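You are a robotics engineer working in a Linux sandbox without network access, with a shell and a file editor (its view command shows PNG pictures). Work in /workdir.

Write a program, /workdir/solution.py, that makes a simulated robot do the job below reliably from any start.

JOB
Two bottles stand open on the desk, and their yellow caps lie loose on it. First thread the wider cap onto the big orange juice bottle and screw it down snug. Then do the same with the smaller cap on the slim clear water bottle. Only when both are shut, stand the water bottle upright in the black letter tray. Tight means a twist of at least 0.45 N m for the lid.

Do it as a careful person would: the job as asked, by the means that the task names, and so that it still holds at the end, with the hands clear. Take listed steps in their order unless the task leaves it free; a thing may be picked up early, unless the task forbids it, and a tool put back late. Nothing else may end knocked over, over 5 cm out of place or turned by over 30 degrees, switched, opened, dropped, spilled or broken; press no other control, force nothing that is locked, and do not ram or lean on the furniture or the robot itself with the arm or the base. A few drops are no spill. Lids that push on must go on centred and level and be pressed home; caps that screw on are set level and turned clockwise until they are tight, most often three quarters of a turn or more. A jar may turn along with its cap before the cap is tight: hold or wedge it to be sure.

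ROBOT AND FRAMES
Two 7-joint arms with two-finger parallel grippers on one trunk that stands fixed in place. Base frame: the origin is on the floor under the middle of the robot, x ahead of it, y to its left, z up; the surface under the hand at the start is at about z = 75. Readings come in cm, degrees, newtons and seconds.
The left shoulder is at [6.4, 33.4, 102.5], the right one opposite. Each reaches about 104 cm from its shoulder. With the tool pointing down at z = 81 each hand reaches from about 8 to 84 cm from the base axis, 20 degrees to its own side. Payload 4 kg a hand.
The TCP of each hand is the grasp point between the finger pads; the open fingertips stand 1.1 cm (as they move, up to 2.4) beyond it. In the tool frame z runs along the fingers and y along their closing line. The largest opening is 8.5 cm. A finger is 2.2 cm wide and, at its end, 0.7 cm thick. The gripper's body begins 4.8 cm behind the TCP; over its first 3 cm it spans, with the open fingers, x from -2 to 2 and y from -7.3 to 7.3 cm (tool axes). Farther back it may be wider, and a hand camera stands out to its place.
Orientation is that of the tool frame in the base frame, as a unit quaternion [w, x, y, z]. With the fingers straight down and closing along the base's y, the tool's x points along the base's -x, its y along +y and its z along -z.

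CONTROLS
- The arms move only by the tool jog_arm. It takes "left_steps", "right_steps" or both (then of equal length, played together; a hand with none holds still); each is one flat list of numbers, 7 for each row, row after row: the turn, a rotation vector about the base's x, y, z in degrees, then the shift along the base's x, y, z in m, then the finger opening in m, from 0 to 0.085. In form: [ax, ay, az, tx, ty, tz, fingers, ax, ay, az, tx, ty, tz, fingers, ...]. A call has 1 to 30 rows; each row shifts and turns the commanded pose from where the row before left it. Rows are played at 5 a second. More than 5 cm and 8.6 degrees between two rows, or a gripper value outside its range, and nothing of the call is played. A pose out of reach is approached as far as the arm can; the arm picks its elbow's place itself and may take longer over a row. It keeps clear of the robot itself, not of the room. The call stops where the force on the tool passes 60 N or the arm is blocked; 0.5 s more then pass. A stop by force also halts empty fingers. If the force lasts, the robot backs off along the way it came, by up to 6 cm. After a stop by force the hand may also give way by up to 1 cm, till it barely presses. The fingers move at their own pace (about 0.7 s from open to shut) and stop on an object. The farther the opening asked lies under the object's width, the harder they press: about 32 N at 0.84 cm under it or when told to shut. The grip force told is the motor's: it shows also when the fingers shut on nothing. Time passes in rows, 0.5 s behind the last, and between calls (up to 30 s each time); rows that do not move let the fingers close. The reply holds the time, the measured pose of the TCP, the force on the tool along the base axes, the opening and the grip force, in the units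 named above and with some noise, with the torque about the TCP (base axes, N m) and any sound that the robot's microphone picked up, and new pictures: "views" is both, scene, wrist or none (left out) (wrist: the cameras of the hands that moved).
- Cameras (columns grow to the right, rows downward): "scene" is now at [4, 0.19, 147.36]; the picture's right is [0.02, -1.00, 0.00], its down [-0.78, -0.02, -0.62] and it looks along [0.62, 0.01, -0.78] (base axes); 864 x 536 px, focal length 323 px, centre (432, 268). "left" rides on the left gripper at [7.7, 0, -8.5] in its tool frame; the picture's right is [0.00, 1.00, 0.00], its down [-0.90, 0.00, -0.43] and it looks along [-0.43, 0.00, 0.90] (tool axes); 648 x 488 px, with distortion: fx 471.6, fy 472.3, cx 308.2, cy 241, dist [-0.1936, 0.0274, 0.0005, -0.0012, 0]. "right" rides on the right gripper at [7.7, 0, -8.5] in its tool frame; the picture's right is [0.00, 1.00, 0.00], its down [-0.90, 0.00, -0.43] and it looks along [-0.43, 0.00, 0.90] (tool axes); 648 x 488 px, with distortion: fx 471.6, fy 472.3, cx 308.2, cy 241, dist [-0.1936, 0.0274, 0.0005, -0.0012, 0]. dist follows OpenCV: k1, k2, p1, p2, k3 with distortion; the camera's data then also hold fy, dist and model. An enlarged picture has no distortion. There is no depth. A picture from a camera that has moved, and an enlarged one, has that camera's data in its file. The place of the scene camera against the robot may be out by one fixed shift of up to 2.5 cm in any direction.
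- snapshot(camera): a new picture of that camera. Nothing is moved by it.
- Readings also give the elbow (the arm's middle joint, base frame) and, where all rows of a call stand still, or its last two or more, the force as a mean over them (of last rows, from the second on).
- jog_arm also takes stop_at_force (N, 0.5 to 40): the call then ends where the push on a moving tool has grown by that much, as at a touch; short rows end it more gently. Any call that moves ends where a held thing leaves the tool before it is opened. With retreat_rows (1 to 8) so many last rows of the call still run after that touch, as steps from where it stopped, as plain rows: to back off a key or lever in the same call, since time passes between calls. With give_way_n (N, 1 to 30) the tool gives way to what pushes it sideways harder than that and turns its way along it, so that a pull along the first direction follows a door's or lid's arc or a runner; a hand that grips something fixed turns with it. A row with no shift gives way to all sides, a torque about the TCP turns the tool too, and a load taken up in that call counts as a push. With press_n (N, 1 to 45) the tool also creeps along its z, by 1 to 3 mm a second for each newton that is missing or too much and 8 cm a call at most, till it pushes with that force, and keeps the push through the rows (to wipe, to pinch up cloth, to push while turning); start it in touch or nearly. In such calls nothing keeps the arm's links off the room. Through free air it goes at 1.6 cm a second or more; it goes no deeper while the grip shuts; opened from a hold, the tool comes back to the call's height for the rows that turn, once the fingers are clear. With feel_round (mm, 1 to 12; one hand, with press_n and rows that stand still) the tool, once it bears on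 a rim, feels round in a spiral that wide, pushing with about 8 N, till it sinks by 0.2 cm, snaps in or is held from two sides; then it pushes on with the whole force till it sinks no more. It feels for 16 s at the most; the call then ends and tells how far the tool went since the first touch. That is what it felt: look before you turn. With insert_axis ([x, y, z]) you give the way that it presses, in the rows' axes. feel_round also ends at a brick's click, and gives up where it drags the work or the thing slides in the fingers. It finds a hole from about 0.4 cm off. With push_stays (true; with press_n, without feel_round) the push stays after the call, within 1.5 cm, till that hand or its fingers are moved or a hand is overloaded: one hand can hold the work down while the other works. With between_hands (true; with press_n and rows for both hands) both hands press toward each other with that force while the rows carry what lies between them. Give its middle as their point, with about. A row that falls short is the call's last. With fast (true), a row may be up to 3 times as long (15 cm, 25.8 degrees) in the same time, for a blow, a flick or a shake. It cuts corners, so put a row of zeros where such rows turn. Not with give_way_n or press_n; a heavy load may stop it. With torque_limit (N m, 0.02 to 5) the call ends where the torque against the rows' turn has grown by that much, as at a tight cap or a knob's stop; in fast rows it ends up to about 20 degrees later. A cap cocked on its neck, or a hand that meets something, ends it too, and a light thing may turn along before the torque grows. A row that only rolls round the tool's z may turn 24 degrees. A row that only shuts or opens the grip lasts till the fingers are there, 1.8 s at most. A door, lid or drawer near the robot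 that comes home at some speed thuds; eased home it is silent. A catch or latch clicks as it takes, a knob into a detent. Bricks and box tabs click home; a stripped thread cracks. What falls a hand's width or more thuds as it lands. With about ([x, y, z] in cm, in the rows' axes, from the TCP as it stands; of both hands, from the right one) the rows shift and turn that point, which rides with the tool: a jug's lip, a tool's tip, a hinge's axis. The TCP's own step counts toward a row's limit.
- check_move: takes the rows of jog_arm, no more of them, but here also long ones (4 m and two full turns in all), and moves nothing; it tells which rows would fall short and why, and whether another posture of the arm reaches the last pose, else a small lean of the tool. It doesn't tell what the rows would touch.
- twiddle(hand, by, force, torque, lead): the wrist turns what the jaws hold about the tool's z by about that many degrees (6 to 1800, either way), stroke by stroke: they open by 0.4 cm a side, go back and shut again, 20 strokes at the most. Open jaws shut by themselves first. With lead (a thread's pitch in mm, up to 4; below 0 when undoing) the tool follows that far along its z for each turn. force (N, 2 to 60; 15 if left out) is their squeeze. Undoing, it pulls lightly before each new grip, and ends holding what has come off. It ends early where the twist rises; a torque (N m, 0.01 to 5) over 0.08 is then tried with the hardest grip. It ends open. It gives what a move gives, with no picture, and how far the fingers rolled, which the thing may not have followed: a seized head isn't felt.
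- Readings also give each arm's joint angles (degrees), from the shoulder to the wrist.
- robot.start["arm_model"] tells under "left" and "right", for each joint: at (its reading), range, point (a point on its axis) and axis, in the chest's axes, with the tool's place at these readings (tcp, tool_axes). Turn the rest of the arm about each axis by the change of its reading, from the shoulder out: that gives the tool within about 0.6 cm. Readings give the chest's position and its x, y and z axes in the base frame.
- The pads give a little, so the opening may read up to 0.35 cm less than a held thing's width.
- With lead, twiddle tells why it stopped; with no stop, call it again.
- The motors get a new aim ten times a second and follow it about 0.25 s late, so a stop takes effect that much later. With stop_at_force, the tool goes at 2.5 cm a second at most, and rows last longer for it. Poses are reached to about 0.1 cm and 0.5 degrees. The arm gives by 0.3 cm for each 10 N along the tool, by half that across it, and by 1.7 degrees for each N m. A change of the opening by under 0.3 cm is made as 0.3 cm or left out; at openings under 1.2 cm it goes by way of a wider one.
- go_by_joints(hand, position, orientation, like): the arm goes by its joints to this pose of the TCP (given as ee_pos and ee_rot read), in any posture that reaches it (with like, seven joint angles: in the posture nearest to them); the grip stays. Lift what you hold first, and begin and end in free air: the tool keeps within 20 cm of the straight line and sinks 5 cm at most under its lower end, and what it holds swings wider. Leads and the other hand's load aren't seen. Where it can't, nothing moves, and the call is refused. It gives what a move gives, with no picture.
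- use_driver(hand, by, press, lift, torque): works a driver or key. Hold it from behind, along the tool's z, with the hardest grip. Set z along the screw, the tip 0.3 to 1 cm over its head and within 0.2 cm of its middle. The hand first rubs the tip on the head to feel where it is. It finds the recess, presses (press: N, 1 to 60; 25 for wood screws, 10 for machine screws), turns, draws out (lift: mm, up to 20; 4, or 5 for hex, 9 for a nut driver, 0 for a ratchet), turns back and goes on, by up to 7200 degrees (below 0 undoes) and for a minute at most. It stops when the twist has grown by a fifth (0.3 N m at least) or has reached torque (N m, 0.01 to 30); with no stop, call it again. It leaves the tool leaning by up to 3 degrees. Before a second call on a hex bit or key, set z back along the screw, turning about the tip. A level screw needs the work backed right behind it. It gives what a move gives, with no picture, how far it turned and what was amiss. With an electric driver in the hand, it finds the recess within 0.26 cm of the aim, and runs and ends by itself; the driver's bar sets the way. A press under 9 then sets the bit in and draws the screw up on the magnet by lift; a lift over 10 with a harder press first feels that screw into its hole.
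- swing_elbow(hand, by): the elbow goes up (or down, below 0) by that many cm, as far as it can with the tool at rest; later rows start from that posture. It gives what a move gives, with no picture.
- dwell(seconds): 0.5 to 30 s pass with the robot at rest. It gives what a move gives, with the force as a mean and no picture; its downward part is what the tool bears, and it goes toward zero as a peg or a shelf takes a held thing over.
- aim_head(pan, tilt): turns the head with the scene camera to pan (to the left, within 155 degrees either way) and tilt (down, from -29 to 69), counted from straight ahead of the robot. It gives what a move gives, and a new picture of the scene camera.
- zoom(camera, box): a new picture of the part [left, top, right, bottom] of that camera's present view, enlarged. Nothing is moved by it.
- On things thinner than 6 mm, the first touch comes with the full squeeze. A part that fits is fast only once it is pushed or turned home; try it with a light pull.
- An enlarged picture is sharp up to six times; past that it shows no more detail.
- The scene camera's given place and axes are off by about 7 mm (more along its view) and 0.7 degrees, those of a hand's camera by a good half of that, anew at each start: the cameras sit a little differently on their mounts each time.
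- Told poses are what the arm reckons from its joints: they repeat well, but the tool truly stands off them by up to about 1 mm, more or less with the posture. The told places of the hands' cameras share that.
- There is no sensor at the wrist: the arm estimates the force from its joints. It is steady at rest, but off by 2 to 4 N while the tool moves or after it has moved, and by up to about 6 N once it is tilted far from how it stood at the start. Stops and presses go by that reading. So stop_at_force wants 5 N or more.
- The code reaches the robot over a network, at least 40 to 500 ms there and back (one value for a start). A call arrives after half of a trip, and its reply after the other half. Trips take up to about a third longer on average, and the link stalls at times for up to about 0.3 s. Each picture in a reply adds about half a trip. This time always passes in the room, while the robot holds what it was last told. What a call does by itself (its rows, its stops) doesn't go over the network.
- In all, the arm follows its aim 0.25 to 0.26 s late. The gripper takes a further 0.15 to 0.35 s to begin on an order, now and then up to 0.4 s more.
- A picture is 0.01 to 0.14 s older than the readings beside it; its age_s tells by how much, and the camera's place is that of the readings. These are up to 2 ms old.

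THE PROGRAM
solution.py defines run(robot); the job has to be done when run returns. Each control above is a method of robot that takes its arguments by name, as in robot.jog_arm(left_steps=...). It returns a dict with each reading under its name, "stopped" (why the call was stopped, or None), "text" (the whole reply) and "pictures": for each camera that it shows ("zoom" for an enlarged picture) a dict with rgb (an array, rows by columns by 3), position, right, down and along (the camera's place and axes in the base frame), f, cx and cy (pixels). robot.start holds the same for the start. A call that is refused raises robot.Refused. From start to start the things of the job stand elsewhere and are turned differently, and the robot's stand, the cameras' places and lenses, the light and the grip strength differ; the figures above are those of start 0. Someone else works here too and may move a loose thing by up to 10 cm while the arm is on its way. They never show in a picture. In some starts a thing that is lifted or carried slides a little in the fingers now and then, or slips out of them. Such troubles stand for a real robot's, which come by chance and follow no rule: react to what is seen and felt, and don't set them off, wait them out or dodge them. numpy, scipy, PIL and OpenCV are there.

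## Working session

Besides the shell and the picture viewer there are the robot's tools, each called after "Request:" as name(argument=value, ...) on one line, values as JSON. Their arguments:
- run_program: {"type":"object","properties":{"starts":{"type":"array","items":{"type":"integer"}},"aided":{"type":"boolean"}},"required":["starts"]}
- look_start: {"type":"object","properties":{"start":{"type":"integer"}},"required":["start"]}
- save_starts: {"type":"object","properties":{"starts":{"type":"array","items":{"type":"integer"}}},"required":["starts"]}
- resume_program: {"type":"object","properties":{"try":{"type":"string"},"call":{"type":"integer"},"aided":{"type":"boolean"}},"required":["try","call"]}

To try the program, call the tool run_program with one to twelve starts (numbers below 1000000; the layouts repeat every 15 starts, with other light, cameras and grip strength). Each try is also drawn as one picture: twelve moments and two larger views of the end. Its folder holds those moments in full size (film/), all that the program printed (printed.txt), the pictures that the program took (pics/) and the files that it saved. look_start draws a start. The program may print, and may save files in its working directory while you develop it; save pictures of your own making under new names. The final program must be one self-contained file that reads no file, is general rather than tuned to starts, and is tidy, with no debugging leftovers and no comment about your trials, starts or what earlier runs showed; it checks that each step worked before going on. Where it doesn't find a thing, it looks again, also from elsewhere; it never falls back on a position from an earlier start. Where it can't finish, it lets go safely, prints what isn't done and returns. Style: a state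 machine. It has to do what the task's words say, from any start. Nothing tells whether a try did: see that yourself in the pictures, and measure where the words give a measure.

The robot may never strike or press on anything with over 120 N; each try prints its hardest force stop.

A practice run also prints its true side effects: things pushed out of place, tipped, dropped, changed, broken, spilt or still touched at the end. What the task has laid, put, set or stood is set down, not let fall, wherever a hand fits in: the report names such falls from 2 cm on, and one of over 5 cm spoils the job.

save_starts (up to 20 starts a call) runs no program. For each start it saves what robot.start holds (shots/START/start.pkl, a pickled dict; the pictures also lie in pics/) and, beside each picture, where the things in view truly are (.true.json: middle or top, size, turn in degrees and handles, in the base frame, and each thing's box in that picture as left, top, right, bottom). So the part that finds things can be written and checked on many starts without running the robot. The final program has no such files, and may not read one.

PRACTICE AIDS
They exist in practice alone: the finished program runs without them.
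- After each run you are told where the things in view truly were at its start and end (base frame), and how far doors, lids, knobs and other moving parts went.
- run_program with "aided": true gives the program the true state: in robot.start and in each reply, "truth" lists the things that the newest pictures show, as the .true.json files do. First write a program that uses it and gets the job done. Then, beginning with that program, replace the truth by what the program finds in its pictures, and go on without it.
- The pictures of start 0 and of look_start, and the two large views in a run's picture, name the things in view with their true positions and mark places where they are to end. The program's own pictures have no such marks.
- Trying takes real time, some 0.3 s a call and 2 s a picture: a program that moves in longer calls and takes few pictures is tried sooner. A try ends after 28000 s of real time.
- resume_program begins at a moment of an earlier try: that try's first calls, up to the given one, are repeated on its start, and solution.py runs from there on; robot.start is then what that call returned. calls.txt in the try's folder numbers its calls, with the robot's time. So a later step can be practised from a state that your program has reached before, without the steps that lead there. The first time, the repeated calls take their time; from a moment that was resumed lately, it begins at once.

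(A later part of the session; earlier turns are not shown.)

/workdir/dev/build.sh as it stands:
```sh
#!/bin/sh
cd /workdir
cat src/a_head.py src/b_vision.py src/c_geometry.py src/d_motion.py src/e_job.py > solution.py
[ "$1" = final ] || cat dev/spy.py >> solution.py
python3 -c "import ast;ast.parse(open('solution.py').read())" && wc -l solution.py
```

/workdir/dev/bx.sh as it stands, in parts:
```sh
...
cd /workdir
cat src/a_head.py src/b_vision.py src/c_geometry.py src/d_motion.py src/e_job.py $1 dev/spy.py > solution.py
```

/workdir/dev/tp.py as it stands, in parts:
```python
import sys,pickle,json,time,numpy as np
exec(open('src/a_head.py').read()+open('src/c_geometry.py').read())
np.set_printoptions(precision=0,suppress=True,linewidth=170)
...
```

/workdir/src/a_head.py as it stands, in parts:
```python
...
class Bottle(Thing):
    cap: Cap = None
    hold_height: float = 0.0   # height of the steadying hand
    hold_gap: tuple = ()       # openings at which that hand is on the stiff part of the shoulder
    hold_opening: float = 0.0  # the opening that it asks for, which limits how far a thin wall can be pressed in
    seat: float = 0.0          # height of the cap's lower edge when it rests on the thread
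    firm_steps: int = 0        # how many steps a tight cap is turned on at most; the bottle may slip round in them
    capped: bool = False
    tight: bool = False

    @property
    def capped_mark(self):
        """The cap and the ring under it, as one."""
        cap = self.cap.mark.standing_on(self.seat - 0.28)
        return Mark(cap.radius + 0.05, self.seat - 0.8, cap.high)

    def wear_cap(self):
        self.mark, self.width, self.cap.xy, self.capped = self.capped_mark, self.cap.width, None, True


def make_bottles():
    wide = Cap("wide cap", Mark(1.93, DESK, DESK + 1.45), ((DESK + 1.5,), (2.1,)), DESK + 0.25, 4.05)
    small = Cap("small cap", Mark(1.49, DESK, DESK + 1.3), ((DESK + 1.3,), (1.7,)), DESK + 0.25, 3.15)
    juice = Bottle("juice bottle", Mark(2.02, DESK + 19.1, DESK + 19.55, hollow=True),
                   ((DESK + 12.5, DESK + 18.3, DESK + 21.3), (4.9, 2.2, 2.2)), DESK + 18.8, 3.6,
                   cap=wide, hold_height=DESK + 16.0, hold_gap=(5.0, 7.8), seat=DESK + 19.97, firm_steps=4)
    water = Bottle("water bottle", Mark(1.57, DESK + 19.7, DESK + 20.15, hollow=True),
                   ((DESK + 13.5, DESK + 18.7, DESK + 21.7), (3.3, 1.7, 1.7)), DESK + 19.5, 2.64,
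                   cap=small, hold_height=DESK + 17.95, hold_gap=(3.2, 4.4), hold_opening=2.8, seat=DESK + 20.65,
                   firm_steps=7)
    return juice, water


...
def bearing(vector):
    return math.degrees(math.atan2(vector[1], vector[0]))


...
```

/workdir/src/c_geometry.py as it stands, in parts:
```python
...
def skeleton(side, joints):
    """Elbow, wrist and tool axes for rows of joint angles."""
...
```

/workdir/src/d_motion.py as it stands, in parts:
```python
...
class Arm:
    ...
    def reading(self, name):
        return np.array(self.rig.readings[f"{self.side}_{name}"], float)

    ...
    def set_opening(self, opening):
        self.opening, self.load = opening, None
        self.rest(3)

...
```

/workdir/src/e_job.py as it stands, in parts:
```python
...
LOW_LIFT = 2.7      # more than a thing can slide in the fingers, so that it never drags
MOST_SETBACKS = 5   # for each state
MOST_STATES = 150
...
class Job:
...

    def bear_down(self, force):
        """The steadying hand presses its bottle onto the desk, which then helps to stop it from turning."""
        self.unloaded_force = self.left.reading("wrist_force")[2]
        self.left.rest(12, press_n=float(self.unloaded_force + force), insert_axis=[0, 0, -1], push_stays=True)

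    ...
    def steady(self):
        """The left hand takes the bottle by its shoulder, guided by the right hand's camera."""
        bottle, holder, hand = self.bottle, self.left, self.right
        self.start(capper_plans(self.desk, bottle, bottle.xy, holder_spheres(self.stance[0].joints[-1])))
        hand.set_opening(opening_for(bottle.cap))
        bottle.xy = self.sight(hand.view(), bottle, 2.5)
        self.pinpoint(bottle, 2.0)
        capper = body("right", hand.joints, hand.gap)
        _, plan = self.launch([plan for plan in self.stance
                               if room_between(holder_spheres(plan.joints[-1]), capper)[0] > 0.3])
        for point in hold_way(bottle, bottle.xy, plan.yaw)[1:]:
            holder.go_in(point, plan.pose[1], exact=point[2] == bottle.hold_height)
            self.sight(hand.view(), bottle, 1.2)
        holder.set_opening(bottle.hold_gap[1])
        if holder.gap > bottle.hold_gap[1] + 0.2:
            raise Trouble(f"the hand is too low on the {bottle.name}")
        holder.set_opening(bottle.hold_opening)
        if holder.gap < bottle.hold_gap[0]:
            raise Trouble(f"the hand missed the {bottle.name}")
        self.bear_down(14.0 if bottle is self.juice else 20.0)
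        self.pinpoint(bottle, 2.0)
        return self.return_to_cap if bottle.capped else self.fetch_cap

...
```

Request:
resume_program(try="032_start47", call=117, aided=true)

```text
start 47: the program ran to its end; ended at 430 s after 80 calls; force stops 0; side effects: water broken; water is still touched; picture: runs/035_start47/film.png
truly, at the start (base frame, cm): orange juice bottle middle [46.5, -17.1, 85.4], turned -67.0 degrees; water bottle middle [67.1, -0.6, 85.6], turned 97.0 degrees; letter tray top [59.9, 24.0, 75.4], turned -115.0 degrees; lid middle [42.0, -29.0, 75.7], turned 90.0 degrees; lid middle [40.0, -5.0, 75.6], turned 90.0 degrees
truly, at the end (base frame, cm): orange juice bottle middle [46.3, -17.2, 85.4], turned -69.0 degrees; water bottle middle [57.2, -3.2, 85.7], turned 99.0 degrees; letter tray top [59.9, 24.0, 75.4], turned -115.0 degrees; lid middle [46.3, -17.2, 95.4], turned -42.0 degrees; lid middle [40.0, -5.0, 75.6], turned 90.0 degrees; letter tray middle [59.9, 24.0, 78.2], turned -115.0 degrees
93.5 2.6 | z 93.53 gap 3.56 F 38  | z 93.53 gap 3.56 F 38  | z 93.53 gap 3.56 F 37  | z 93.55 gap 3.52 F 37  [97.0]
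93.35 2.9 | z 93.47 gap 3.48 F 34  | z 93.49 gap 3.61 F 37  | z 93.49 gap 3.61 F 37  | z 93.51 gap 3.56 F 36  [98.0]
93.2 3.1 | z 93.23 gap 3.41 F 18  | z 93.27 gap 3.67 F 29  | z 93.27 gap 3.67 F 30  | z 93.33 gap 3.48 F 21  [98.0]
92.95 3.4 | z 93.02 gap 3.61 F 13  | z 93.04 gap 3.85 F 24  | z 93.04 gap 3.85 F 23  | z 93.08 gap 3.61 F 14  [98.0]
92.95 3.3 | z 93.01 gap 3.56 F 15  | z 93.03 gap 3.85 F 28  | z 93.03 gap 3.85 F 28  | z 93.01 gap 3.56 F 15  [98.0]
92.95 3.2 | z 92.93 gap 3.48 F 19  | z 92.94 gap 3.63 F 26  | z 92.95 gap 3.81 F 31  | z 92.92 gap 3.48 F 18  [98.0]
92.95 3.1 | z 92.95 gap 3.41 F 20  | z 93.00 gap 3.72 F 32  | z 93.00 gap 3.72 F 32  | z 92.96 gap 3.41 F 17  [98.0]
92.95 3.0 | z 92.99 gap 3.32 F 21 CRACK | z 92.99 gap 3.43 F 20  | z 92.98 gap 3.61 F 28  | z 92.97 gap 3.32 F 19  [98.0]
93.35 2.6 | z 93.36 gap 3.23 F 39  | z 93.40 gap 3.37 F 43  | z 93.40 gap 3.37 F 42  | z 93.41 gap 3.37 F 42  [99.0]
92.95 2.9 | z 93.04 gap 3.23 F 21  | z 93.08 gap 3.52 F 31  | z 93.08 gap 3.48 F 29  | z 93.06 gap 3.23 F 20  [99.0]
92.95 2.8 | z 92.99 gap 3.19 F 23  | z 93.05 gap 3.52 F 43  | z 93.05 gap 3.43 F 42  | z 93.02 gap 3.12 F 17  [99.0]
```

```bash
cd /workdir && python3 - <<'E'
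import sys,glob,re
import numpy as np
src=''.join(open(f'/workdir/src/{n}.py').read() for n in('a_head','b_vision','c_geometry'))
exec(src)
rows=[]
for f in sorted(glob.glob('/workdir/runs/0[123]*/log.txt')):
    if any(k in f for k in ('025_','026_','027_','033_','034_','035_')): continue
    L=open(f).read().split('\n')
    wy=None; on=False
    for i,l in enumerate(L):
        m=re.match(r'\s+truth #\d+ orang (\[.*?\]) yaw (\S+) tilt (\S+)',l)
        if m:
            wy=float(m.group(2))
            if on: seq.append('[%.0f]'%((wy-y)%90))
        m=re.match(r'#(\d+) jog_arm \{\} t=\S+ left n=3 p=\[(.*?)\] g=(\S+)/(\S+) .* q=(\[.*?\])',l)
        if m and not on and wy is not None:
            p=[float(x) for x in m.group(2).split(',')]
            g=float(m.group(3)); F=float(m.group(4))
            if 90.3<p[2]<92.2 and g<7.6 and F>15:
                R=skeleton('left',np.array(eval(m.group(5)),float))[2][0]
                y=bearing(R[:,2]); on=True; seq=['[%.0f]'%((wy-y)%90),f'z{p[2]} {g}/{F}']; last=g; rel=(wy-y)%90
                continue
        if on:
            m=re.search(r'\(l \[(.*?)\] (\S+) ',l) or re.search(r' left n=\d+ p=\[(.*?)\] g=(\S+)/',l)
            if m:
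                g=float(m.group(2))
                if g>8: on=False; rows.append((rel,f.split('/')[3],*seq))
                elif abs(g-last)>0.1: seq.append(f"z{m.group(1).split(',')[2].strip()} {g}"); last=g
for r in sorted(rows): print(*r[1:])
E
grep -l crack runs/*/log.txt; grep -n "tighten" -A32 runs/032_start51/log.txt | tail -34 | sed -e 's/q=\[[^]]*\]//' | cut -c1-210
```

```text
032_start70 [2] z91.25 5.96/36.4 [1]
017_start10 [2] z91.06 6.19/32.7 [1]
032_start55 [2] z90.99 6.16/33.8
021_start10 [2] z91.1 6.16/31.7 [1]
028_start40 [2] z91.01 6.16/39.5
024_start25 [2] z91.03 6.2/35.9 [1] [2]
024_start22 [12] z91.17 6.2/29.7 [10] z91.25 6.08 [6]
028_start26 [13] z91.47 5.88/41.4 [8] [8] [3] z91.53 5.71 [2]
017_start11 [14] z91.59 5.76/30.4 [9] [7] z91.65 5.63 [3] [89] z91.71 5.5 [89]
032_start56 [14] z91.15 6.24/29.3 [12] z91.16 6.12 [10]
028_start29 [21] z91.08 6.55/26.7 [21] [21]
024_start14 [22] z91.17 6.4/25.5 [22] [18] z91.22 6.26 [19]
017_start7 [23] z91.09 6.39/42.1
028_start37 [23] z91.0 6.52/32.6
024_start28 [27] z91.85 5.72/39.8 [23] [22] z91.95 5.54
028_start43 [27] z91.03 6.55/31.9 [26]
021_start13 [28] z91.29 6.4/27.4 [26] z91.33 6.24 [22] z91.36 6.12 [18] z91.4 6.0 [14] z91.41 5.88 [9] z91.45 5.76 [5] z91.53 5.64 [2]
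024_start5 [29] z91.14 6.55/39.6 z91.23 6.44 [28]
032_start50 [30] z91.04 6.64/27.3 z91.12 6.52 [30] z91.18 6.41 [25] [23]
028_start21 [37] z92.14 5.36/38.7 [38] z92.24 5.24
024_start12 [37] z91.22 6.37/41.6 [38] [37] z91.32 6.23
021_start1 [37] z91.08 6.4/27.6 [37]
021_start1 [37] z91.09 6.4/27.8 [37]
032_start57 [38] z91.0 6.6/30.4 [38] [38] z91.07 6.48 [38]
024_start6 [38] z91.47 6.09/43.4 z91.76 5.71 [40]
028_start34 [38] z91.11 6.47/30.0 [38]
028_start31 [39] z91.02 6.53/38.1 [40] z91.09 6.43
032_start46 [39] z91.09 6.47/38.4 [39] [40] z91.17 6.35 [39]
032_start51 [39] z91.03 6.49/33.2 [39] z91.06 6.39 z91.49 6.05 [40]
024_start6 [40] z91.66 5.92/44.1 z91.75 5.8 z91.85 5.67
024_start6 [40] z91.53 6.05/42.5 [38] z92.02 5.52 [42]
032_start47 [40] z91.56 6.07/41.4 [38] z91.69 5.96
024_start19 [40] z91.47 6.09/33.9 z91.58 5.97 [40]
032_start49 [41] z91.19 6.36/26.8 [42] [42] z91.24 6.24 [40]
032_start64 [41] z92.03 5.48/38.6 [39] [40] z92.15 5.37 [39] z92.22 5.25
024_start2 [42] z91.22 6.4/32.9 [40] [40] z91.29 6.28
024_start6 [42] z91.68 5.88/42.9 [39] z91.76 5.75
021_start4 [42] z92.14 5.37/36.1 [40] z92.2 5.27
028_start30 [42] z91.06 6.54/25.8 [41]
028_start39 [49] z91.7 5.8/33.2 [51] z91.83 5.67
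024_start24 [49] z91.78 5.76/30.7 [51] [51]
029_start14 [72] z91.04 6.47/25.8 [72]
024_start18 [82] z91.02 6.29/38.5 [82] [82]
021_start3 [82] z91.18 6.16/37.0 [83] [83] [83] [83]
032_start48 [82] z91.04 6.29/26.6 [82] [83]
032_start63 [82] z91.07 6.24/40.6 [83] [83] [83]
028_start33 [82] z91.1 6.23/34.4 [83] z91.12 6.12 [87] [87]
028_start23 [84] z91.05 6.29/27.4 [85] z91.15 6.17 [86]
024_start8 [85] z91.72 5.64/39.3 [88] z91.77 5.52
runs/024_start8/log.txt
runs/032_start47/log.txt
runs/033_start47/log.txt
runs/035_start47/log.txt
--
285:>>> The small cap is on the water bottle, tightened with 0.73 N m.
286->>> [480 s] let_go
287-#212 jog_arm {} t=482.7 right n=3 p=[53.65, 3.09, 98.06] g=5.3/0.1 F=[1.7, 0.2, 0.1] Tz=0.03  (l [53.73, 2.36, 93.05] 3.6 Fz=23.3 Tz=0.06)
288-#213 jog_arm {} t=484.4 right n=5 p=[53.85, 2.74, 102.76] g=5.3/0.0 F=[2.2, 0.7, 0.2] Tz=-0.08  (l [53.74, 2.37, 93.05] 3.6 Fz=23.9 Tz=0.11)
289-#214 jog_arm {} t=485.8 right n=3 p=[53.59, 3.12, 103.43] g=5.3/0.1 F=[2.0, 0.4, 0.1] Tz=0.03  (l [53.74, 2.37, 93.05] 3.6 Fz=23.3 Tz=0.17)
290-#215 jog_arm {} t=487.7 right n=6 p=[51.32, 1.33, 111.11] g=5.3/0.0 F=[1.6, 0.3, 0.6] Tz=0.0  (l [53.74, 2.34, 93.03] 3.6 Fz=23.6 Tz=0.03)
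291-#216 jog_arm {} t=489.6 right n=3 p=[51.27, 1.34, 111.11] g=8.53/0.0 F=[1.3, 0.2, 0.6] Tz=-0.01  (l [53.74, 2.34, 93.03] 3.6 Fz=23.9 Tz=0.02)
292-#217 jog_arm {'press_n': 2.9, 'insert_axis': [0, 0, -1]} t=492.8 left n=12 p=[53.78, 2.79, 93.09] g=3.6/31.3 F=[-0.2, 2.7, 3.3] Tz=0.06  (r [51.31, 1.35, 111.09] 8.53 Fz=0.9 Tz=-0.02)
293-      truth #217 water [53.7, 3.5, 85.7] yaw 101.0 tilt 2
294-      truth #217 lid3.2 [53.7, 3.8, 96.1] yaw 36.0 tilt 2
295-#218 jog_arm {} t=494.7 left n=3 p=[53.77, 2.83, 93.03] g=8.53/0.1 F=[-0.8, 4.3, 0.3] Tz=0.14  (r [51.32, 1.35, 111.08] 8.53 Fz=0.6 Tz=-0.02)
296-      truth #218 water [53.7, 3.1, 85.7] yaw 101.0 tilt 0
297-      truth #218 lid3.2 [53.6, 3.1, 96.0] yaw 36.0 tilt 0
298-#219 jog_arm {} t=496.2 left n=4 p=[53.78, 2.84, 95.31] g=8.53/0.1 F=[0.0, 3.4, -0.2] Tz=-0.06  (r [51.32, 1.35, 111.08] 8.53 Fz=0.7 Tz=-0.02)
299-#220 jog_arm {} t=498.4 left n=7 p=[53.01, 9.79, 98.5] g=8.53/0.0 F=[-0.5, 3.8, 1.6] Tz=0.07  (r [51.32, 1.35, 111.08] 8.53 Fz=0.6 Tz=-0.02)
300-#221 jog_arm {} t=501.3 left n=11 p=[52.22, 19.92, 108.95] g=8.53/0.0 F=[-1.3, 2.3, 1.2] Tz=0.1  (r [51.32, 1.35, 111.08] 8.53 Fz=0.9 Tz=-0.01)
301->>> [501 s] choose [ 53.5 -26.6] [53.8  2.8]
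302->>> [501 s] stow
303-#222 go_by_joints [17.0, 18.0, 88.0, 81.0, -18.0, 98.0, -157.0] t=507.9 left n=0 p=[29.97, 58.02, 115.99] g=8.53/0.1 F=[1.5, -0.8, 0.3] Tz=-0.04  (r [51.33, 1.35, 111.07] 8.53 Fz=0.3 Tz=0.03)
304-#223 go_by_joints [-110.0, 18.0, -88.0, 81.0, 18.0, 98.0, 159.0] t=514.3 right n=0 p=[29.98, -58.06, 115.97] g=8.53/0.0 F=[2.3, -0.1, -0.7] Tz=0.01  (l [29.99, 58.01, 115.99] 8.53 Fz=-0.5 Tz=-0.06)
305-#224 snapshot {'camera': 'scene'}
306-#225 go_by_joints [24.0, 19.0, 0.0, 76.0, -17.0, 65.0, -137.0] t=520.0 left n=0 p=[53.51, 3.3, 110.99] g=8.53/0.1 F=[0.2, -0.1, -1.3] Tz=0.04  (r [29.99, -58.06, 115.97] 8.53 Fz=-1.1 Tz=0.03)
307-#226 jog_arm {} t=521.3 left n=3 p=[53.52, 3.32, 110.98] g=8.53/0.1 F=[0.1, -0.1, -1.3] Tz=0.03  (r [29.99, -58.06, 115.97] 8.53 Fz=-1.2 Tz=0.03)
308-#227 jog_arm {} t=523.0 left n=5 p=[53.49, 3.34, 103.5] g=8.53/0.1 F=[0.1, -0.7, -0.3] Tz=-0.05  (r [29.99, -58.06, 115.97] 8.53 Fz=-0.9 Tz=0.02)
309-#228 jog_arm {'stop_at_force': 15.0} t=524.3 left n=3 p=[53.5, 3.32, 103.99] g=8.53/0.1 F=[0.5, -0.2, -1.0] Tz=-0.15  (r [29.99, -58.06, 115.97] 8.53 Fz=-0.8 Tz=0.02)
310-#229 snapshot {'camera': 'left'}
311-#230 jog_arm {'stop_at_force': 15.0} t=527.3 left n=4 p=[53.93, 3.77, 100.42] g=8.53/0.1 F=[0.0, 0.5, -0.8] Tz=-0.03  (r [29.99, -58.06, 115.97] 8.53 Fz=-0.9 Tz=0.02)
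312-#231 snapshot {'camera': 'left'}
313-#232 jog_arm {'stop_at_force': 9.0} t=531.6 left n=16 p=[53.91, 3.73, 96.94] g=8.53/0.0 F=[0.2, -0.9, 0.0] Tz=0.08  (r [29.99, -58.06, 115.97] 8.53 Fz=-0.8 Tz=0.03)
314-#233 jog_arm {} t=533.9 left n=3 p=[53.9, 3.73, 96.98] g=3.13/33.5 F=[-0.3, -1.0, 0.2] Tz=0.06  (r [29.99, -58.06, 115.97] 8.53 Fz=-0.8 Tz=0.03)
315-      truth #233 lid3.2 [54.0, 3.3, 96.0] yaw 36.0 tilt 1
316-#234 jog_arm {} t=536.0 left n=7 p=[53.95, 3.79, 99.55] g=3.13/33.6 F=[0.4, -0.1, -5.6] Tz=-0.05  (r [30.0, -58.06, 115.97] 8.53 Fz=-0.6 Tz=0.03)
317-      truth #234 water [54.0, 3.2, 88.3] yaw 101.0 tilt 1
```

```bash
cd /workdir && cat dev/sub.py && python3 - <<'E'
import sys; sys.path.insert(0,'dev')
def sub(f,a,b):
    s=open(f).read(); assert s.count(a)==1,(f,a,s.count(a)); open(f,'w').write(s.replace(a,b))
A='src/a_head.py'; E='src/e_job.py'
sub(A,"    hold_opening: float = 0.0  # the opening that it asks for, which limits how far a thin wall can be pressed in\n",
      "    thin_width: float = None   # the width there, if the wall is thin enough to give in a grip\n")
sub(A,"hold_gap=(3.2, 4.4), hold_opening=2.8, seat","hold_gap=(3.25, 4.4), thin_width=3.85, seat")
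sub(E,"MOST_SETBACKS = 5 ","SAFE_DENT = 0.4     # how far a thin wall may be pressed in\nDENT_FORCE = 16.0   # the least grip that may press it in so far\nMOST_SETBACKS = 5 ")
sub(E,"        holder.set_opening(bottle.hold_opening)\n","        self.grip_shoulder()\n")
sub(E,"    def bear_down(self, force):",'''    def grip_shoulder(self):
        """Shuts the steadying hand. On a thin wall it feels how stiff its drive is and asks for no more than is safe."""
        holder, opening = self.left, 0.0
        if self.bottle.thin_width:
            holder.set_opening(self.bottle.thin_width - SAFE_DENT)
            give = (holder.gap - holder.opening) / max(float(holder.reading("grasp_force")), 1.0)
            opening = holder.opening - float(np.clip(DENT_FORCE * give, 0.31, 0.6))
        holder.set_opening(opening)

    def bear_down(self, force):''')
E
cat dev/x_capped.py; grep -n "^#10[0-9] " runs/032_start47/log.txt | cut -c1-140
```

```text
def sub(f,*pairs):
    s=open('/workdir/'+f).read()
    for a,b in pairs:
        assert s.count(a)==1,(f,a,s.count(a)); s=s.replace(a,b)
    open('/workdir/'+f,'w').write(s)
def between(f,a,b,new):
    s=open('/workdir/'+f).read(); i=s.index(a); j=s.index(b,i) if b else len(s)
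    open('/workdir/'+f,'w').write(s[:i]+new+s[j:])

def run(robot):
    job = Job(robot)
    job.juice.wear_cap(); job.juice.tight = True; job.bottle = job.water
    job.run()
133:#100 jog_arm {} t=207.2 left n=5 p=[56.67, -2.44, 103.57] g=8.47/0.1 F=[1.2, 0.6, -0.1] Tz=-0.11 q=[30, 28, 2, 77, -16, 54, -142] (r [30
134:#101 jog_arm {} t=208.8 left n=5 p=[56.67, -2.48, 110.98] g=8.47/0.1 F=[0.7, -0.8, 0.3] Tz=0.01 q=[30, 26, 3, 66, -15, 67, -146] (r [29.
137:#102 go_by_joints [17.0, 18.0, 88.0, 81.0, -18.0, 98.0, -157.0] t=214.8 left n=0 p=[29.94, 58.02, 115.98] g=8.47/0.0 F=[1.6, 0.4, 0.4] T
138:#103 go_by_joints [30.0, 38.0, -0.0, 41.0, -0.0, 101.0, -90.0] t=228.0 right n=0 p=[54.8, -4.26, 111.01] g=8.47/0.1 F=[-0.8, -2.5, -1.0]
139:#104 jog_arm {} t=229.8 right n=3 p=[54.8, -4.27, 111.0] g=5.39/0.0 F=[-0.9, -2.6, -1.1] Tz=-0.07 q=[30, 38, -2, 40, 1, 102, -90] (l [29
140:#105 snapshot {'camera': 'right'}
141:#106 jog_arm {} t=231.8 right n=6 p=[57.64, -2.76, 103.52] g=5.39/0.1 F=[0.1, -1.3, -0.1] Tz=0.05 q=[30, 42, -2, 46, 1, 91, -90] (l [29.
142:#107 snapshot {'camera': 'right'}
143:#108 jog_arm {} t=235.9 right n=12 p=[57.64, -2.73, 103.51] g=5.39/0.1 F=[0.8, -1.0, -1.0] Tz=-0.02 q=[16, 47, -41, 46, 29, 94, 76] (l [
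144:#109 snapshot {'camera': 'right'}
```

```bash
cd /workdir && dev/build.sh && cat dev/turns.py
```

```text
1410 solution.py
import sys,re,glob
for f in sorted(sum((glob.glob(f'/workdir/runs/{a}*/log.txt') for a in sys.argv[1:]),[])):
    yaw={}; cum={}; out=[]; base=None; z={}; first={}
    for l in open(f):
        m=re.search(r'truth #\d+ (\S+) \[([^]]*)\] yaw ([-\d.]+) tilt (\d+)',l)
        if m:
            k=m[1]; y=float(m[3]); cum[k]=cum.get(k,0)+((y-yaw.get(k,y)+180)%360-180); yaw[k]=y; z[k]=float(m[2].split(',')[2])
        if re.match(r'>>> \[\d+ s\] screw_down',l) and base is None: base=dict(cum)
        m=re.match(r'>>> The (wide|small) cap is on.* ([\d.]+) N m',l)
        if m:
            c,b=('lid4.1','orang') if m[1]=='wide' else ('lid3.2','water')
            out.append(f"{m[1]} {m[2]}: rel {-(cum[c]-base[c])+(cum[b]-base[b]):.0f} bottle {cum[b]-base[b]:.0f} z {z[c]}"); base=None
    print(f.split('/')[-2],' | '.join(out),'| juice total %.0f'%cum['orang'])
```

Request:
run_program(starts=[47,33,8,30,62,77,92,78,83,88,66,67], aided=true)

```text
start 47: the program ran to its end; ended at 466 s after 222 calls; force stops 0; side effects: water broken; picture: runs/036_start47/film.png
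truly, at the start (base frame, cm): orange juice bottle middle [46.5, -17.1, 85.4], turned -67.0 degrees; water bottle middle [67.1, -0.6, 85.6], turned 97.0 degrees; letter tray top [59.9, 24.0, 75.4], turned -115.0 degrees; lid middle [42.0, -29.0, 75.7], turned 90.0 degrees; lid middle [40.0, -5.0, 75.6], turned 90.0 degrees
truly, at the end (base frame, cm): orange juice bottle middle [46.4, -17.3, 85.4], turned -69.0 degrees; water bottle middle [62.3, 22.6, 86.0], turned 83.0 degrees; letter tray top [59.9, 24.0, 75.4], turned -115.0 degrees
[0 s] survey
[23 s] choose [ 46.1 -17.5] [67. -1.] [ 41.7 -29.5] [39.9 -5.5]
[23 s] steady
[72 s] fetch_cap
[101 s] seat_cap
[118 s] screw_down
[130 s] tighten
The wide cap is on the juice bottle, tightened with 0.60 N m.
[150 s] let_go
[171 s] choose [ 46.2 -17.2] [67. -1.] [39.9 -5.5]
[171 s] bring_near
[209 s] choose [ 46.2 -17.2] [57. -3.] [39.9 -5.5]
[209 s] steady
[261 s] fetch_cap
[291 s] seat_cap
[304 s] screw_down
[315 s] tighten
The small cap is on the water bottle, tightened with 0.80 N m.
[366 s] let_go
[386 s] choose [ 46.2 -17.2] [57.1 -3.1]
[386 s] stow
[438 s] survey
[461 s] choose [ 46.1 -17.7] [61.8 22.4]
[461 s] finish
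Both bottles are shut, and the water bottle stands in the tray.

start 33: the program ran to its end; ended at 519 s after 210 calls; force stops 0; side effects: none; picture: runs/036_start33/film.png
truly, at the start (base frame, cm): orange juice bottle middle [59.1, -36.9, 85.4], turned 178.0 degrees; water bottle middle [73.8, 5.0, 85.6], turned -173.0 degrees; letter tray top [43.2, 36.9, 75.4], turned -35.0 degrees; lid middle [42.0, -24.0, 75.7], turned 90.0 degrees; lid middle [40.0, 0.0, 75.6], turned 90.0 degrees
truly, at the end (base frame, cm): orange juice bottle middle [59.3, -36.9, 85.4], turned -180.0 degrees; water bottle middle [44.1, 40.1, 86.0], turned 178.0 degrees; letter tray top [43.2, 36.9, 75.4], turned -35.0 degrees; lid middle [44.1, 40.1, 96.4], turned -145.0 degrees; lid middle [59.3, -36.9, 95.4], turned -109.0 degrees
[0 s] survey
[29 s] choose [ 58.8 -36.6] [73.4  5.1] [ 41.6 -23.9] [39.6 -0.1]
[29 s] steady
[84 s] fetch_cap
[118 s] seat_cap
[134 s] screw_down
[147 s] tighten
The wide cap is on the juice bottle, tightened with 0.80 N m.
[172 s] let_go
[194 s] choose [ 59.4 -37.1] [73.4  5.1] [39.6 -0.1]
[194 s] bring_near
[240 s] choose [ 59.4 -37.1] [57. -3.] [39.6 -0.1]
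[240 s] steady
[303 s] fetch_cap
[337 s] seat_cap
[351 s] screw_down
[366 s] tighten
The small cap is on the water bottle, tightened with 0.75 N m.
[402 s] let_go
[425 s] choose [ 59.4 -37.1] [57.3 -3.3]
[425 s] stow
[487 s] survey
[513 s] choose [ 58.9 -36.5] [44.2 39.9]
[513 s] finish
Both bottles are shut, and the water bottle stands in the tray.

start 8: the program ran to its end; ended at 490 s after 214 calls; force stops 0; side effects: none; picture: runs/036_start8/film.png
truly, at the start (base frame, cm): orange juice bottle middle [63.0, -27.2, 85.4], turned -12.0 degrees; water bottle middle [45.9, 6.2, 85.6], turned 167.0 degrees; letter tray top [49.1, 37.5, 75.4], turned 89.0 degrees; lid middle [42.0, -34.0, 75.7], turned 90.0 degrees; lid middle [40.0, -10.0, 75.6], turned 90.0 degrees
truly, at the end (base frame, cm): orange juice bottle middle [63.3, -27.2, 85.4], turned -7.0 degrees; water bottle middle [49.2, 39.9, 86.0], turned 146.0 degrees; letter tray top [49.1, 37.5, 75.4], turned 89.0 degrees; lid middle [49.2, 39.9, 96.4], turned -63.0 degrees
[0 s] survey
[27 s] choose [ 62.9 -27. ] [45.7  6.2] [ 41.9 -33.7] [39.8 -9.8]
[27 s] steady
[80 s] fetch_cap
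[112 s] seat_cap
SLIDE 0.55
[146 s] screw_down
[159 s] tighten
The wide cap is on the juice bottle, tightened with 0.71 N m.
[185 s] let_go
[208 s] choose [ 63.2 -27.2] [45.7  6.2] [39.8 -9.8]
[208 s] steady
[270 s] fetch_cap
[301 s] seat_cap
[321 s] screw_down
[333 s] tighten
The small cap is on the water bottle, tightened with 0.75 N m.
[383 s] let_go
[404 s] choose [ 63.2 -27.2] [46.   6.3]
[404 s] stow
[461 s] survey
[484 s] choose [ 63.  -26.8] [49. 40.]
[484 s] finish
Both bottles are shut, and the water bottle stands in the tray.

start 30: the program ran to its end; ended at 440 s after 203 calls; force stops 0; side effects: none; picture: runs/036_start30/film.png
truly, at the start (base frame, cm): orange juice bottle middle [66.1, -33.0, 85.4], turned 60.0 degrees; water bottle middle [48.2, 10.4, 85.6], turned 63.0 degrees; letter tray top [45.2, 36.9, 75.4], turned 176.0 degrees; lid middle [42.0, -34.0, 75.7], turned 90.0 degrees; lid middle [40.0, -10.0, 75.6], turned 90.0 degrees
truly, at the end (base frame, cm): orange juice bottle middle [66.0, -33.1, 85.4], turned 59.0 degrees; water bottle middle [45.0, 36.0, 86.0], turned 64.0 degrees; lid middle [45.0, 36.0, 96.4], turned -38.0 degrees
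[0 s] survey
[23 s] choose [ 66.1 -32.6] [48.  10.7] [ 42.1 -33.7] [39.9 -9.6]
[23 s] steady
[71 s] fetch_cap
[102 s] seat_cap
[119 s] screw_down
[131 s] tighten
The wide cap is on the juice bottle, tightened with 0.54 N m.
[154 s] let_go
[174 s] choose [ 66.  -33.3] [48.  10.7] [39.9 -9.6]
[174 s] steady
[232 s] fetch_cap
[262 s] seat_cap
[281 s] screw_down
[293 s] tighten
The small cap is on the water bottle, tightened with 0.64 N m.
[340 s] let_go
[360 s] choose [ 66.  -33.3] [48.  10.4]
[360 s] stow
[412 s] survey
[435 s] choose [ 65.9 -32.7] [45.2 35.7]
[435 s] finish
Both bottles are shut, and the water bottle stands in the tray.

start 62: the program ran to its end; ended at 533 s after 264 calls; force stops 0; side effects: none; picture: runs/036_start62/film.png
truly, at the start (base frame, cm): orange juice bottle middle [46.5, -17.1, 85.4], turned -67.0 degrees; water bottle middle [67.1, -0.6, 85.6], turned 97.0 degrees; letter tray top [59.9, 24.0, 75.4], turned -115.0 degrees; lid middle [40.0, -5.0, 75.6], turned 90.0 degrees; letter tray middle [59.9, 24.0, 78.2], turned -115.0 degrees; lid middle [42.0, -29.0, 75.7], turned 90.0 degrees
truly, at the end (base frame, cm): orange juice bottle middle [46.5, -17.0, 85.4], turned -68.0 degrees; water bottle middle [62.2, 23.9, 86.0], turned 87.0 degrees; letter tray top [59.9, 24.0, 75.4], turned -116.0 degrees
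[0 s] survey
[22 s] choose [ 46.  -17.4] [66.7 -1. ] [ 41.4 -29.1] [39.6 -5.4]
[22 s] steady
[72 s] fetch_cap
[101 s] seat_cap
[118 s] screw_down
[131 s] tighten
The wide cap is on the juice bottle, tightened with 0.82 N m.
[150 s] let_go
[169 s] choose [ 46.4 -17. ] [66.7 -1. ] [39.6 -5.4]
[169 s] bring_near
bring_near: stopped in row 6 (left hand): the held thing left the tool; the commanded pose is now the measured one
[195 s] recover
[201 s] survey
[216 s] choose [ 45.9 -17.3] [66.2 -0.7] [39.6 -5.3]
[216 s] bring_near
[253 s] choose [ 45.9 -17.3] [57. -3.] [39.6 -5.3]
[253 s] steady
[305 s] fetch_cap
[334 s] seat_cap
[349 s] screw_down
[361 s] tighten
The small cap is on the water bottle, tightened with 0.59 N m.
[435 s] let_go
[455 s] choose [ 45.9 -17.3] [56.8 -2.7]
[455 s] stow
[506 s] survey
[528 s] choose [ 45.9 -17.3] [62.6 23.5]
[528 s] finish
Both bottles are shut, and the water bottle stands in the tray.

start 77: the program ran to its end; ended at 461 s after 205 calls; force stops 0; side effects: none; picture: runs/036_start77/film.png
truly, at the start (base frame, cm): orange juice bottle middle [46.5, -17.1, 85.4], turned -67.0 degrees; water bottle middle [67.1, -0.6, 85.6], turned 97.0 degrees; letter tray top [59.9, 24.0, 75.4], turned -115.0 degrees; lid middle [42.0, -29.0, 75.7], turned 90.0 degrees; lid middle [40.0, -5.0, 75.6], turned 90.0 degrees
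truly, at the end (base frame, cm): orange juice bottle middle [46.7, -17.3, 85.4], turned -69.0 degrees; water bottle middle [62.0, 26.8, 86.0], turned 85.0 degrees; letter tray top [59.9, 24.0, 75.4], turned -116.0 degrees
[0 s] survey
[22 s] choose [ 46.8 -17.3] [67.6 -0.6] [ 42.3 -29.1] [40.4 -5.4]
[22 s] steady
[73 s] fetch_cap
[104 s] seat_cap
[116 s] screw_down
[132 s] tighten
The wide cap is on the juice bottle, tightened with 0.69 N m.
[159 s] let_go
[181 s] choose [ 46.7 -17.2] [67.6 -0.6] [40.4 -5.4]
[181 s] bring_near
[222 s] choose [ 46.7 -17.2] [57. -3.] [40.4 -5.4]
[222 s] steady
[270 s] fetch_cap
[301 s] seat_cap
[313 s] screw_down
[327 s] tighten
The small cap is on the water bottle, tightened with 0.70 N m.
[355 s] let_go
[378 s] choose [ 46.7 -17.2] [56.7 -3.2]
[378 s] stow
[432 s] survey
[456 s] choose [ 46.8 -17.2] [62.  26.9]
[456 s] finish
Both bottles are shut, and the water bottle stands in the tray.

start 92: the program ran to its end; ended at 514 s after 220 calls; force stops 0; side effects: none; picture: runs/036_start92/film.png
truly, at the start (base frame, cm): orange juice bottle middle [46.5, -17.1, 85.4], turned -67.0 degrees; water bottle middle [67.1, -0.6, 85.6], turned 97.0 degrees; letter tray top [59.9, 24.0, 75.4], turned -115.0 degrees; lid middle [40.0, -5.0, 75.6], turned 90.0 degrees; lid middle [42.0, -29.0, 75.7], turned 90.0 degrees; letter tray middle [59.9, 24.0, 78.2], turned -115.0 degrees
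truly, at the end (base frame, cm): orange juice bottle middle [46.6, -17.3, 85.4], turned -69.0 degrees; water bottle middle [62.3, 25.7, 86.0], turned 56.0 degrees; letter tray top [59.9, 24.0, 75.4], turned -115.0 degrees
[0 s] survey
[23 s] choose [ 46.9 -16.4] [67.2 -0.4] [ 42.2 -28.6] [40. -4.]
[23 s] steady
[77 s] fetch_cap
[110 s] seat_cap
[129 s] screw_down
[143 s] tighten
The wide cap is on the juice bottle, tightened with 0.67 N m.
[166 s] let_go
[188 s] choose [ 46.8 -17.1] [67.2 -0.4] [40. -4.]
[188 s] bring_near
[229 s] choose [ 46.8 -17.1] [57. -3.] [40. -4.]
[229 s] steady
[288 s] fetch_cap
[320 s] seat_cap
[334 s] screw_down
[348 s] tighten
The small cap is on the water bottle, tightened with 0.63 N m.
[405 s] let_go
[427 s] choose [ 46.8 -17.1] [57.4 -3.2]
[427 s] stow
[482 s] survey
[508 s] choose [ 46.8 -17.1] [62.  25.5]
[508 s] finish
Both bottles are shut, and the water bottle stands in the tray.

start 78: the program ran to its end; ended at 520 s after 260 calls; force stops 0; side effects: none; picture: runs/036_start78/film.png
truly, at the start (base frame, cm): orange juice bottle middle [59.1, -36.9, 85.4], turned 178.0 degrees; water bottle middle [73.8, 5.0, 85.6], turned -173.0 degrees; letter tray top [43.2, 36.9, 75.4], turned -35.0 degrees; lid middle [42.0, -24.0, 75.7], turned 90.0 degrees
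truly, at the end (base frame, cm): orange juice bottle middle [59.0, -37.0, 85.4], turned 179.0 degrees; water bottle middle [46.4, 37.3, 86.0], turned 173.0 degrees; letter tray top [43.2, 36.9, 75.4], turned -35.0 degrees; lid middle [46.4, 37.3, 96.4], turned -145.0 degrees; lid middle [59.0, -37.0, 95.4], turned -113.0 degrees
[0 s] survey
[24 s] choose [ 59.5 -37. ] [74.3  5.1] [ 42.4 -23.8] [40.1  0.4]
[24 s] steady
[69 s] fetch_cap
[97 s] seat_cap
[112 s] screw_down
[140 s] tighten
The wide cap is on the juice bottle, tightened with 0.71 N m.
[154 s] let_go
[173 s] choose [ 59.  -37.3] [74.3  5.1] [40.1  0.4]
[173 s] bring_near
bring_near: stopped in row 6 (left hand): the held thing left the tool; the commanded pose is now the measured one
[201 s] recover
[207 s] survey
[224 s] choose [ 59.3 -37. ] [74.2  5.2] [40.2  0.4]
[224 s] bring_near
[264 s] choose [ 59.3 -37. ] [57. -3.] [40.2  0.4]
[264 s] steady
[320 s] fetch_cap
[348 s] seat_cap
[364 s] screw_down
[376 s] tighten
The small cap is on the water bottle, tightened with 0.66 N m.
[419 s] let_go
[438 s] choose [ 59.3 -37. ] [57.  -3.4]
[438 s] stow
[495 s] survey
[516 s] choose [ 59.3 -37. ] [46.  37.3]
[516 s] finish
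Both bottles are shut, and the water bottle stands in the tray.

start 83: the program ran to its end; ended at 418 s after 191 calls; force stops 0; side effects: none; picture: runs/036_start83/film.png
truly, at the start (base frame, cm): orange juice bottle middle [63.0, -27.2, 85.4], turned -12.0 degrees; water bottle middle [45.9, 6.2, 85.6], turned 167.0 degrees; letter tray top [49.1, 37.5, 75.4], turned 89.0 degrees; lid middle [42.0, -34.0, 75.7], turned 90.0 degrees; lid middle [40.0, -10.0, 75.6], turned 90.0 degrees
truly, at the end (base frame, cm): orange juice bottle middle [63.0, -27.1, 85.4], turned -11.0 degrees; water bottle middle [48.8, 38.3, 86.0], turned 158.0 degrees; letter tray top [49.1, 37.5, 75.4], turned 89.0 degrees; lid middle [48.8, 38.3, 96.4], turned -51.0 degrees
[0 s] survey
[25 s] choose [ 62.9 -27.7] [46.   5.7] [ 41.9 -34.6] [ 40.2 -10.6]
[25 s] steady
[69 s] fetch_cap
[99 s] seat_cap
[118 s] screw_down
[131 s] tighten
The wide cap is on the juice bottle, tightened with 0.74 N m.
[155 s] let_go
[175 s] choose [ 63.1 -27.5] [46.   5.7] [ 40.2 -10.6]
[175 s] steady
[227 s] fetch_cap
[258 s] seat_cap
[275 s] screw_down
[288 s] tighten
The small cap is on the water bottle, tightened with 0.87 N m.
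[316 s] let_go
[337 s] choose [ 63.1 -27.5] [45.9  6. ]
[337 s] stow
[390 s] survey
[412 s] choose [ 62.7 -27.3] [49.3 38.1]
[412 s] finish
Both bottles are shut, and the water bottle stands in the tray.

start 88: the program ran to its end; ended at 624 s after 286 calls; force stops 0; side effects: none; picture: runs/036_start88/film.png
truly, at the start (base frame, cm): orange juice bottle middle [78.2, -6.3, 85.4], turned 135.0 degrees; water bottle middle [67.1, 14.3, 85.6], turned 12.0 degrees; letter tray top [37.3, 27.3, 75.4], turned -7.0 degrees; letter tray middle [37.3, 27.3, 78.2], turned -7.0 degrees; lid middle [37.0, -29.0, 75.7], turned 90.0 degrees; lid middle [35.0, -5.0, 75.6], turned 90.0 degrees
truly, at the end (base frame, cm): orange juice bottle middle [78.1, -6.0, 85.4], turned 126.0 degrees; water bottle middle [38.9, 29.6, 86.0], turned -6.0 degrees; letter tray top [37.3, 27.3, 75.4], turned -7.0 degrees; lid middle [38.9, 29.6, 96.4], turned -94.0 degrees
[0 s] survey
[28 s] choose [77.2 -6.1] [66.2 14.3] [ 36.2 -28.6] [34.1 -5.2]
[28 s] bring_near
[59 s] choose [ 63. -15.] [66.2 14.3] [ 36.2 -28.6] [34.1 -5.2]
[59 s] steady
[109 s] fetch_cap
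[142 s] seat_cap
SLIDE 0.16
[175 s] screw_down
[209 s] tighten
The wide cap is on the juice bottle, tightened with 0.69 N m.
[231 s] let_go
[253 s] choose [ 63.7 -15.1] [66.2 14.3] [34.1 -5.2]
[253 s] bring_near
[296 s] choose [ 63.7 -15.1] [54.  0.] [34.1 -5.2]
[296 s] steady
[353 s] fetch_cap
[386 s] seat_cap
SLIDE 0.39
[417 s] screw_down
[429 s] tighten
The small cap is on the water bottle, tightened with 0.60 N m.
[484 s] let_go
[505 s] choose [ 63.7 -15.1] [53.2 -0.1]
[505 s] put_back
[543 s] choose [77.2 -6.1] [53.2 -0.1]
[543 s] stow
[592 s] survey
[619 s] choose [77.1 -5.8] [39.2 29. ]
[619 s] finish
Both bottles are shut, and the water bottle stands in the tray.

start 66: the program ran to its end; ended at 514 s after 233 calls; force stops 0; side effects: none; picture: runs/036_start66/film.png
truly, at the start (base frame, cm): orange juice bottle middle [53.4, -26.3, 85.4], turned -46.0 degrees; water bottle middle [62.6, 6.6, 85.6], turned 127.0 degrees; letter tray top [60.8, 36.4, 75.4], turned -148.0 degrees; lid middle [40.0, 0.0, 75.6], turned 90.0 degrees; lid middle [42.0, -24.0, 75.7], turned 90.0 degrees; letter tray middle [60.8, 36.4, 78.2], turned -148.0 degrees
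truly, at the end (base frame, cm): orange juice bottle middle [53.2, -26.4, 85.4], turned -45.0 degrees; water bottle middle [60.7, 36.9, 86.0], turned 119.0 degrees; letter tray top [60.8, 36.4, 75.4], turned -148.0 degrees; lid middle [60.7, 36.9, 96.4], turned 57.0 degrees; lid middle [53.2, -26.4, 95.4], turned 170.0 degrees
[0 s] survey
[23 s] choose [ 53.1 -25.9] [62.   6.9] [ 41.6 -23.6] [39.4  0.1]
[23 s] lay_out_cap
[75 s] choose [ 53.1 -25.9] [62.   6.9] [ 36. -24.] [39.4  0.1]
[75 s] steady
[128 s] fetch_cap
[158 s] seat_cap
[170 s] screw_down
[185 s] tighten
The wide cap is on the juice bottle, tightened with 0.70 N m.
[202 s] let_go
[222 s] choose [ 53.1 -26.4] [62.   6.9] [39.4  0.1]
[222 s] bring_near
[262 s] choose [ 53.1 -26.4] [54.  3.] [39.4  0.1]
[262 s] steady
[310 s] fetch_cap
[342 s] seat_cap
[358 s] screw_down
[385 s] tighten
The small cap is on the water bottle, tightened with 0.69 N m.
[412 s] let_go
[431 s] choose [ 53.1 -26.4] [54.   2.3]
[431 s] stow
[486 s] survey
[508 s] choose [ 52.8 -26. ] [61.1 36.9]
[508 s] finish
Both bottles are shut, and the water bottle stands in the tray.

start 67: the program ran to its end; ended at 512 s after 226 calls; force stops 0; side effects: none; picture: runs/036_start67/film.png
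truly, at the start (base frame, cm): orange juice bottle middle [49.5, 1.5, 85.4], turned -151.0 degrees; water bottle middle [60.6, 4.3, 85.6], turned -81.0 degrees; letter tray top [56.3, 35.5, 75.4], turned 157.0 degrees; lid middle [35.0, -5.0, 75.6], turned 90.0 degrees; lid middle [37.0, -29.0, 75.7], turned 90.0 degrees; letter tray middle [56.3, 35.5, 78.2], turned 157.0 degrees
truly, at the end (base frame, cm): orange juice bottle middle [49.6, 1.5, 85.4], turned -154.0 degrees; water bottle middle [57.1, 35.6, 86.0], turned -98.0 degrees; letter tray top [56.3, 35.5, 75.4], turned 157.0 degrees; lid middle [57.1, 35.6, 96.4], turned -107.0 degrees
[0 s] survey
[29 s] choose [49.5  1.5] [60.6  4.3] [ 36.8 -28.8] [34.8 -5. ]
[29 s] steady
[79 s] fetch_cap
[116 s] seat_cap
[139 s] screw_down
[167 s] tighten
The wide cap is on the juice bottle, tightened with 0.81 N m.
[187 s] let_go
[209 s] choose [49.6  1.5] [60.6  4.3] [34.8 -5. ]
[209 s] bring_near
[253 s] choose [49.6  1.5] [ 60. -12.] [34.8 -5. ]
[253 s] steady
[308 s] fetch_cap
[338 s] seat_cap
[352 s] screw_down
[365 s] tighten
The small cap is on the water bottle, tightened with 0.76 N m.
[400 s] let_go
[420 s] choose [49.6  1.5] [ 60.2 -11.6]
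[420 s] stow
[481 s] survey
[506 s] choose [49.5  1.5] [57.2 35.7]
[506 s] finish
Both bottles are shut, and the water bottle stands in the tray.
```

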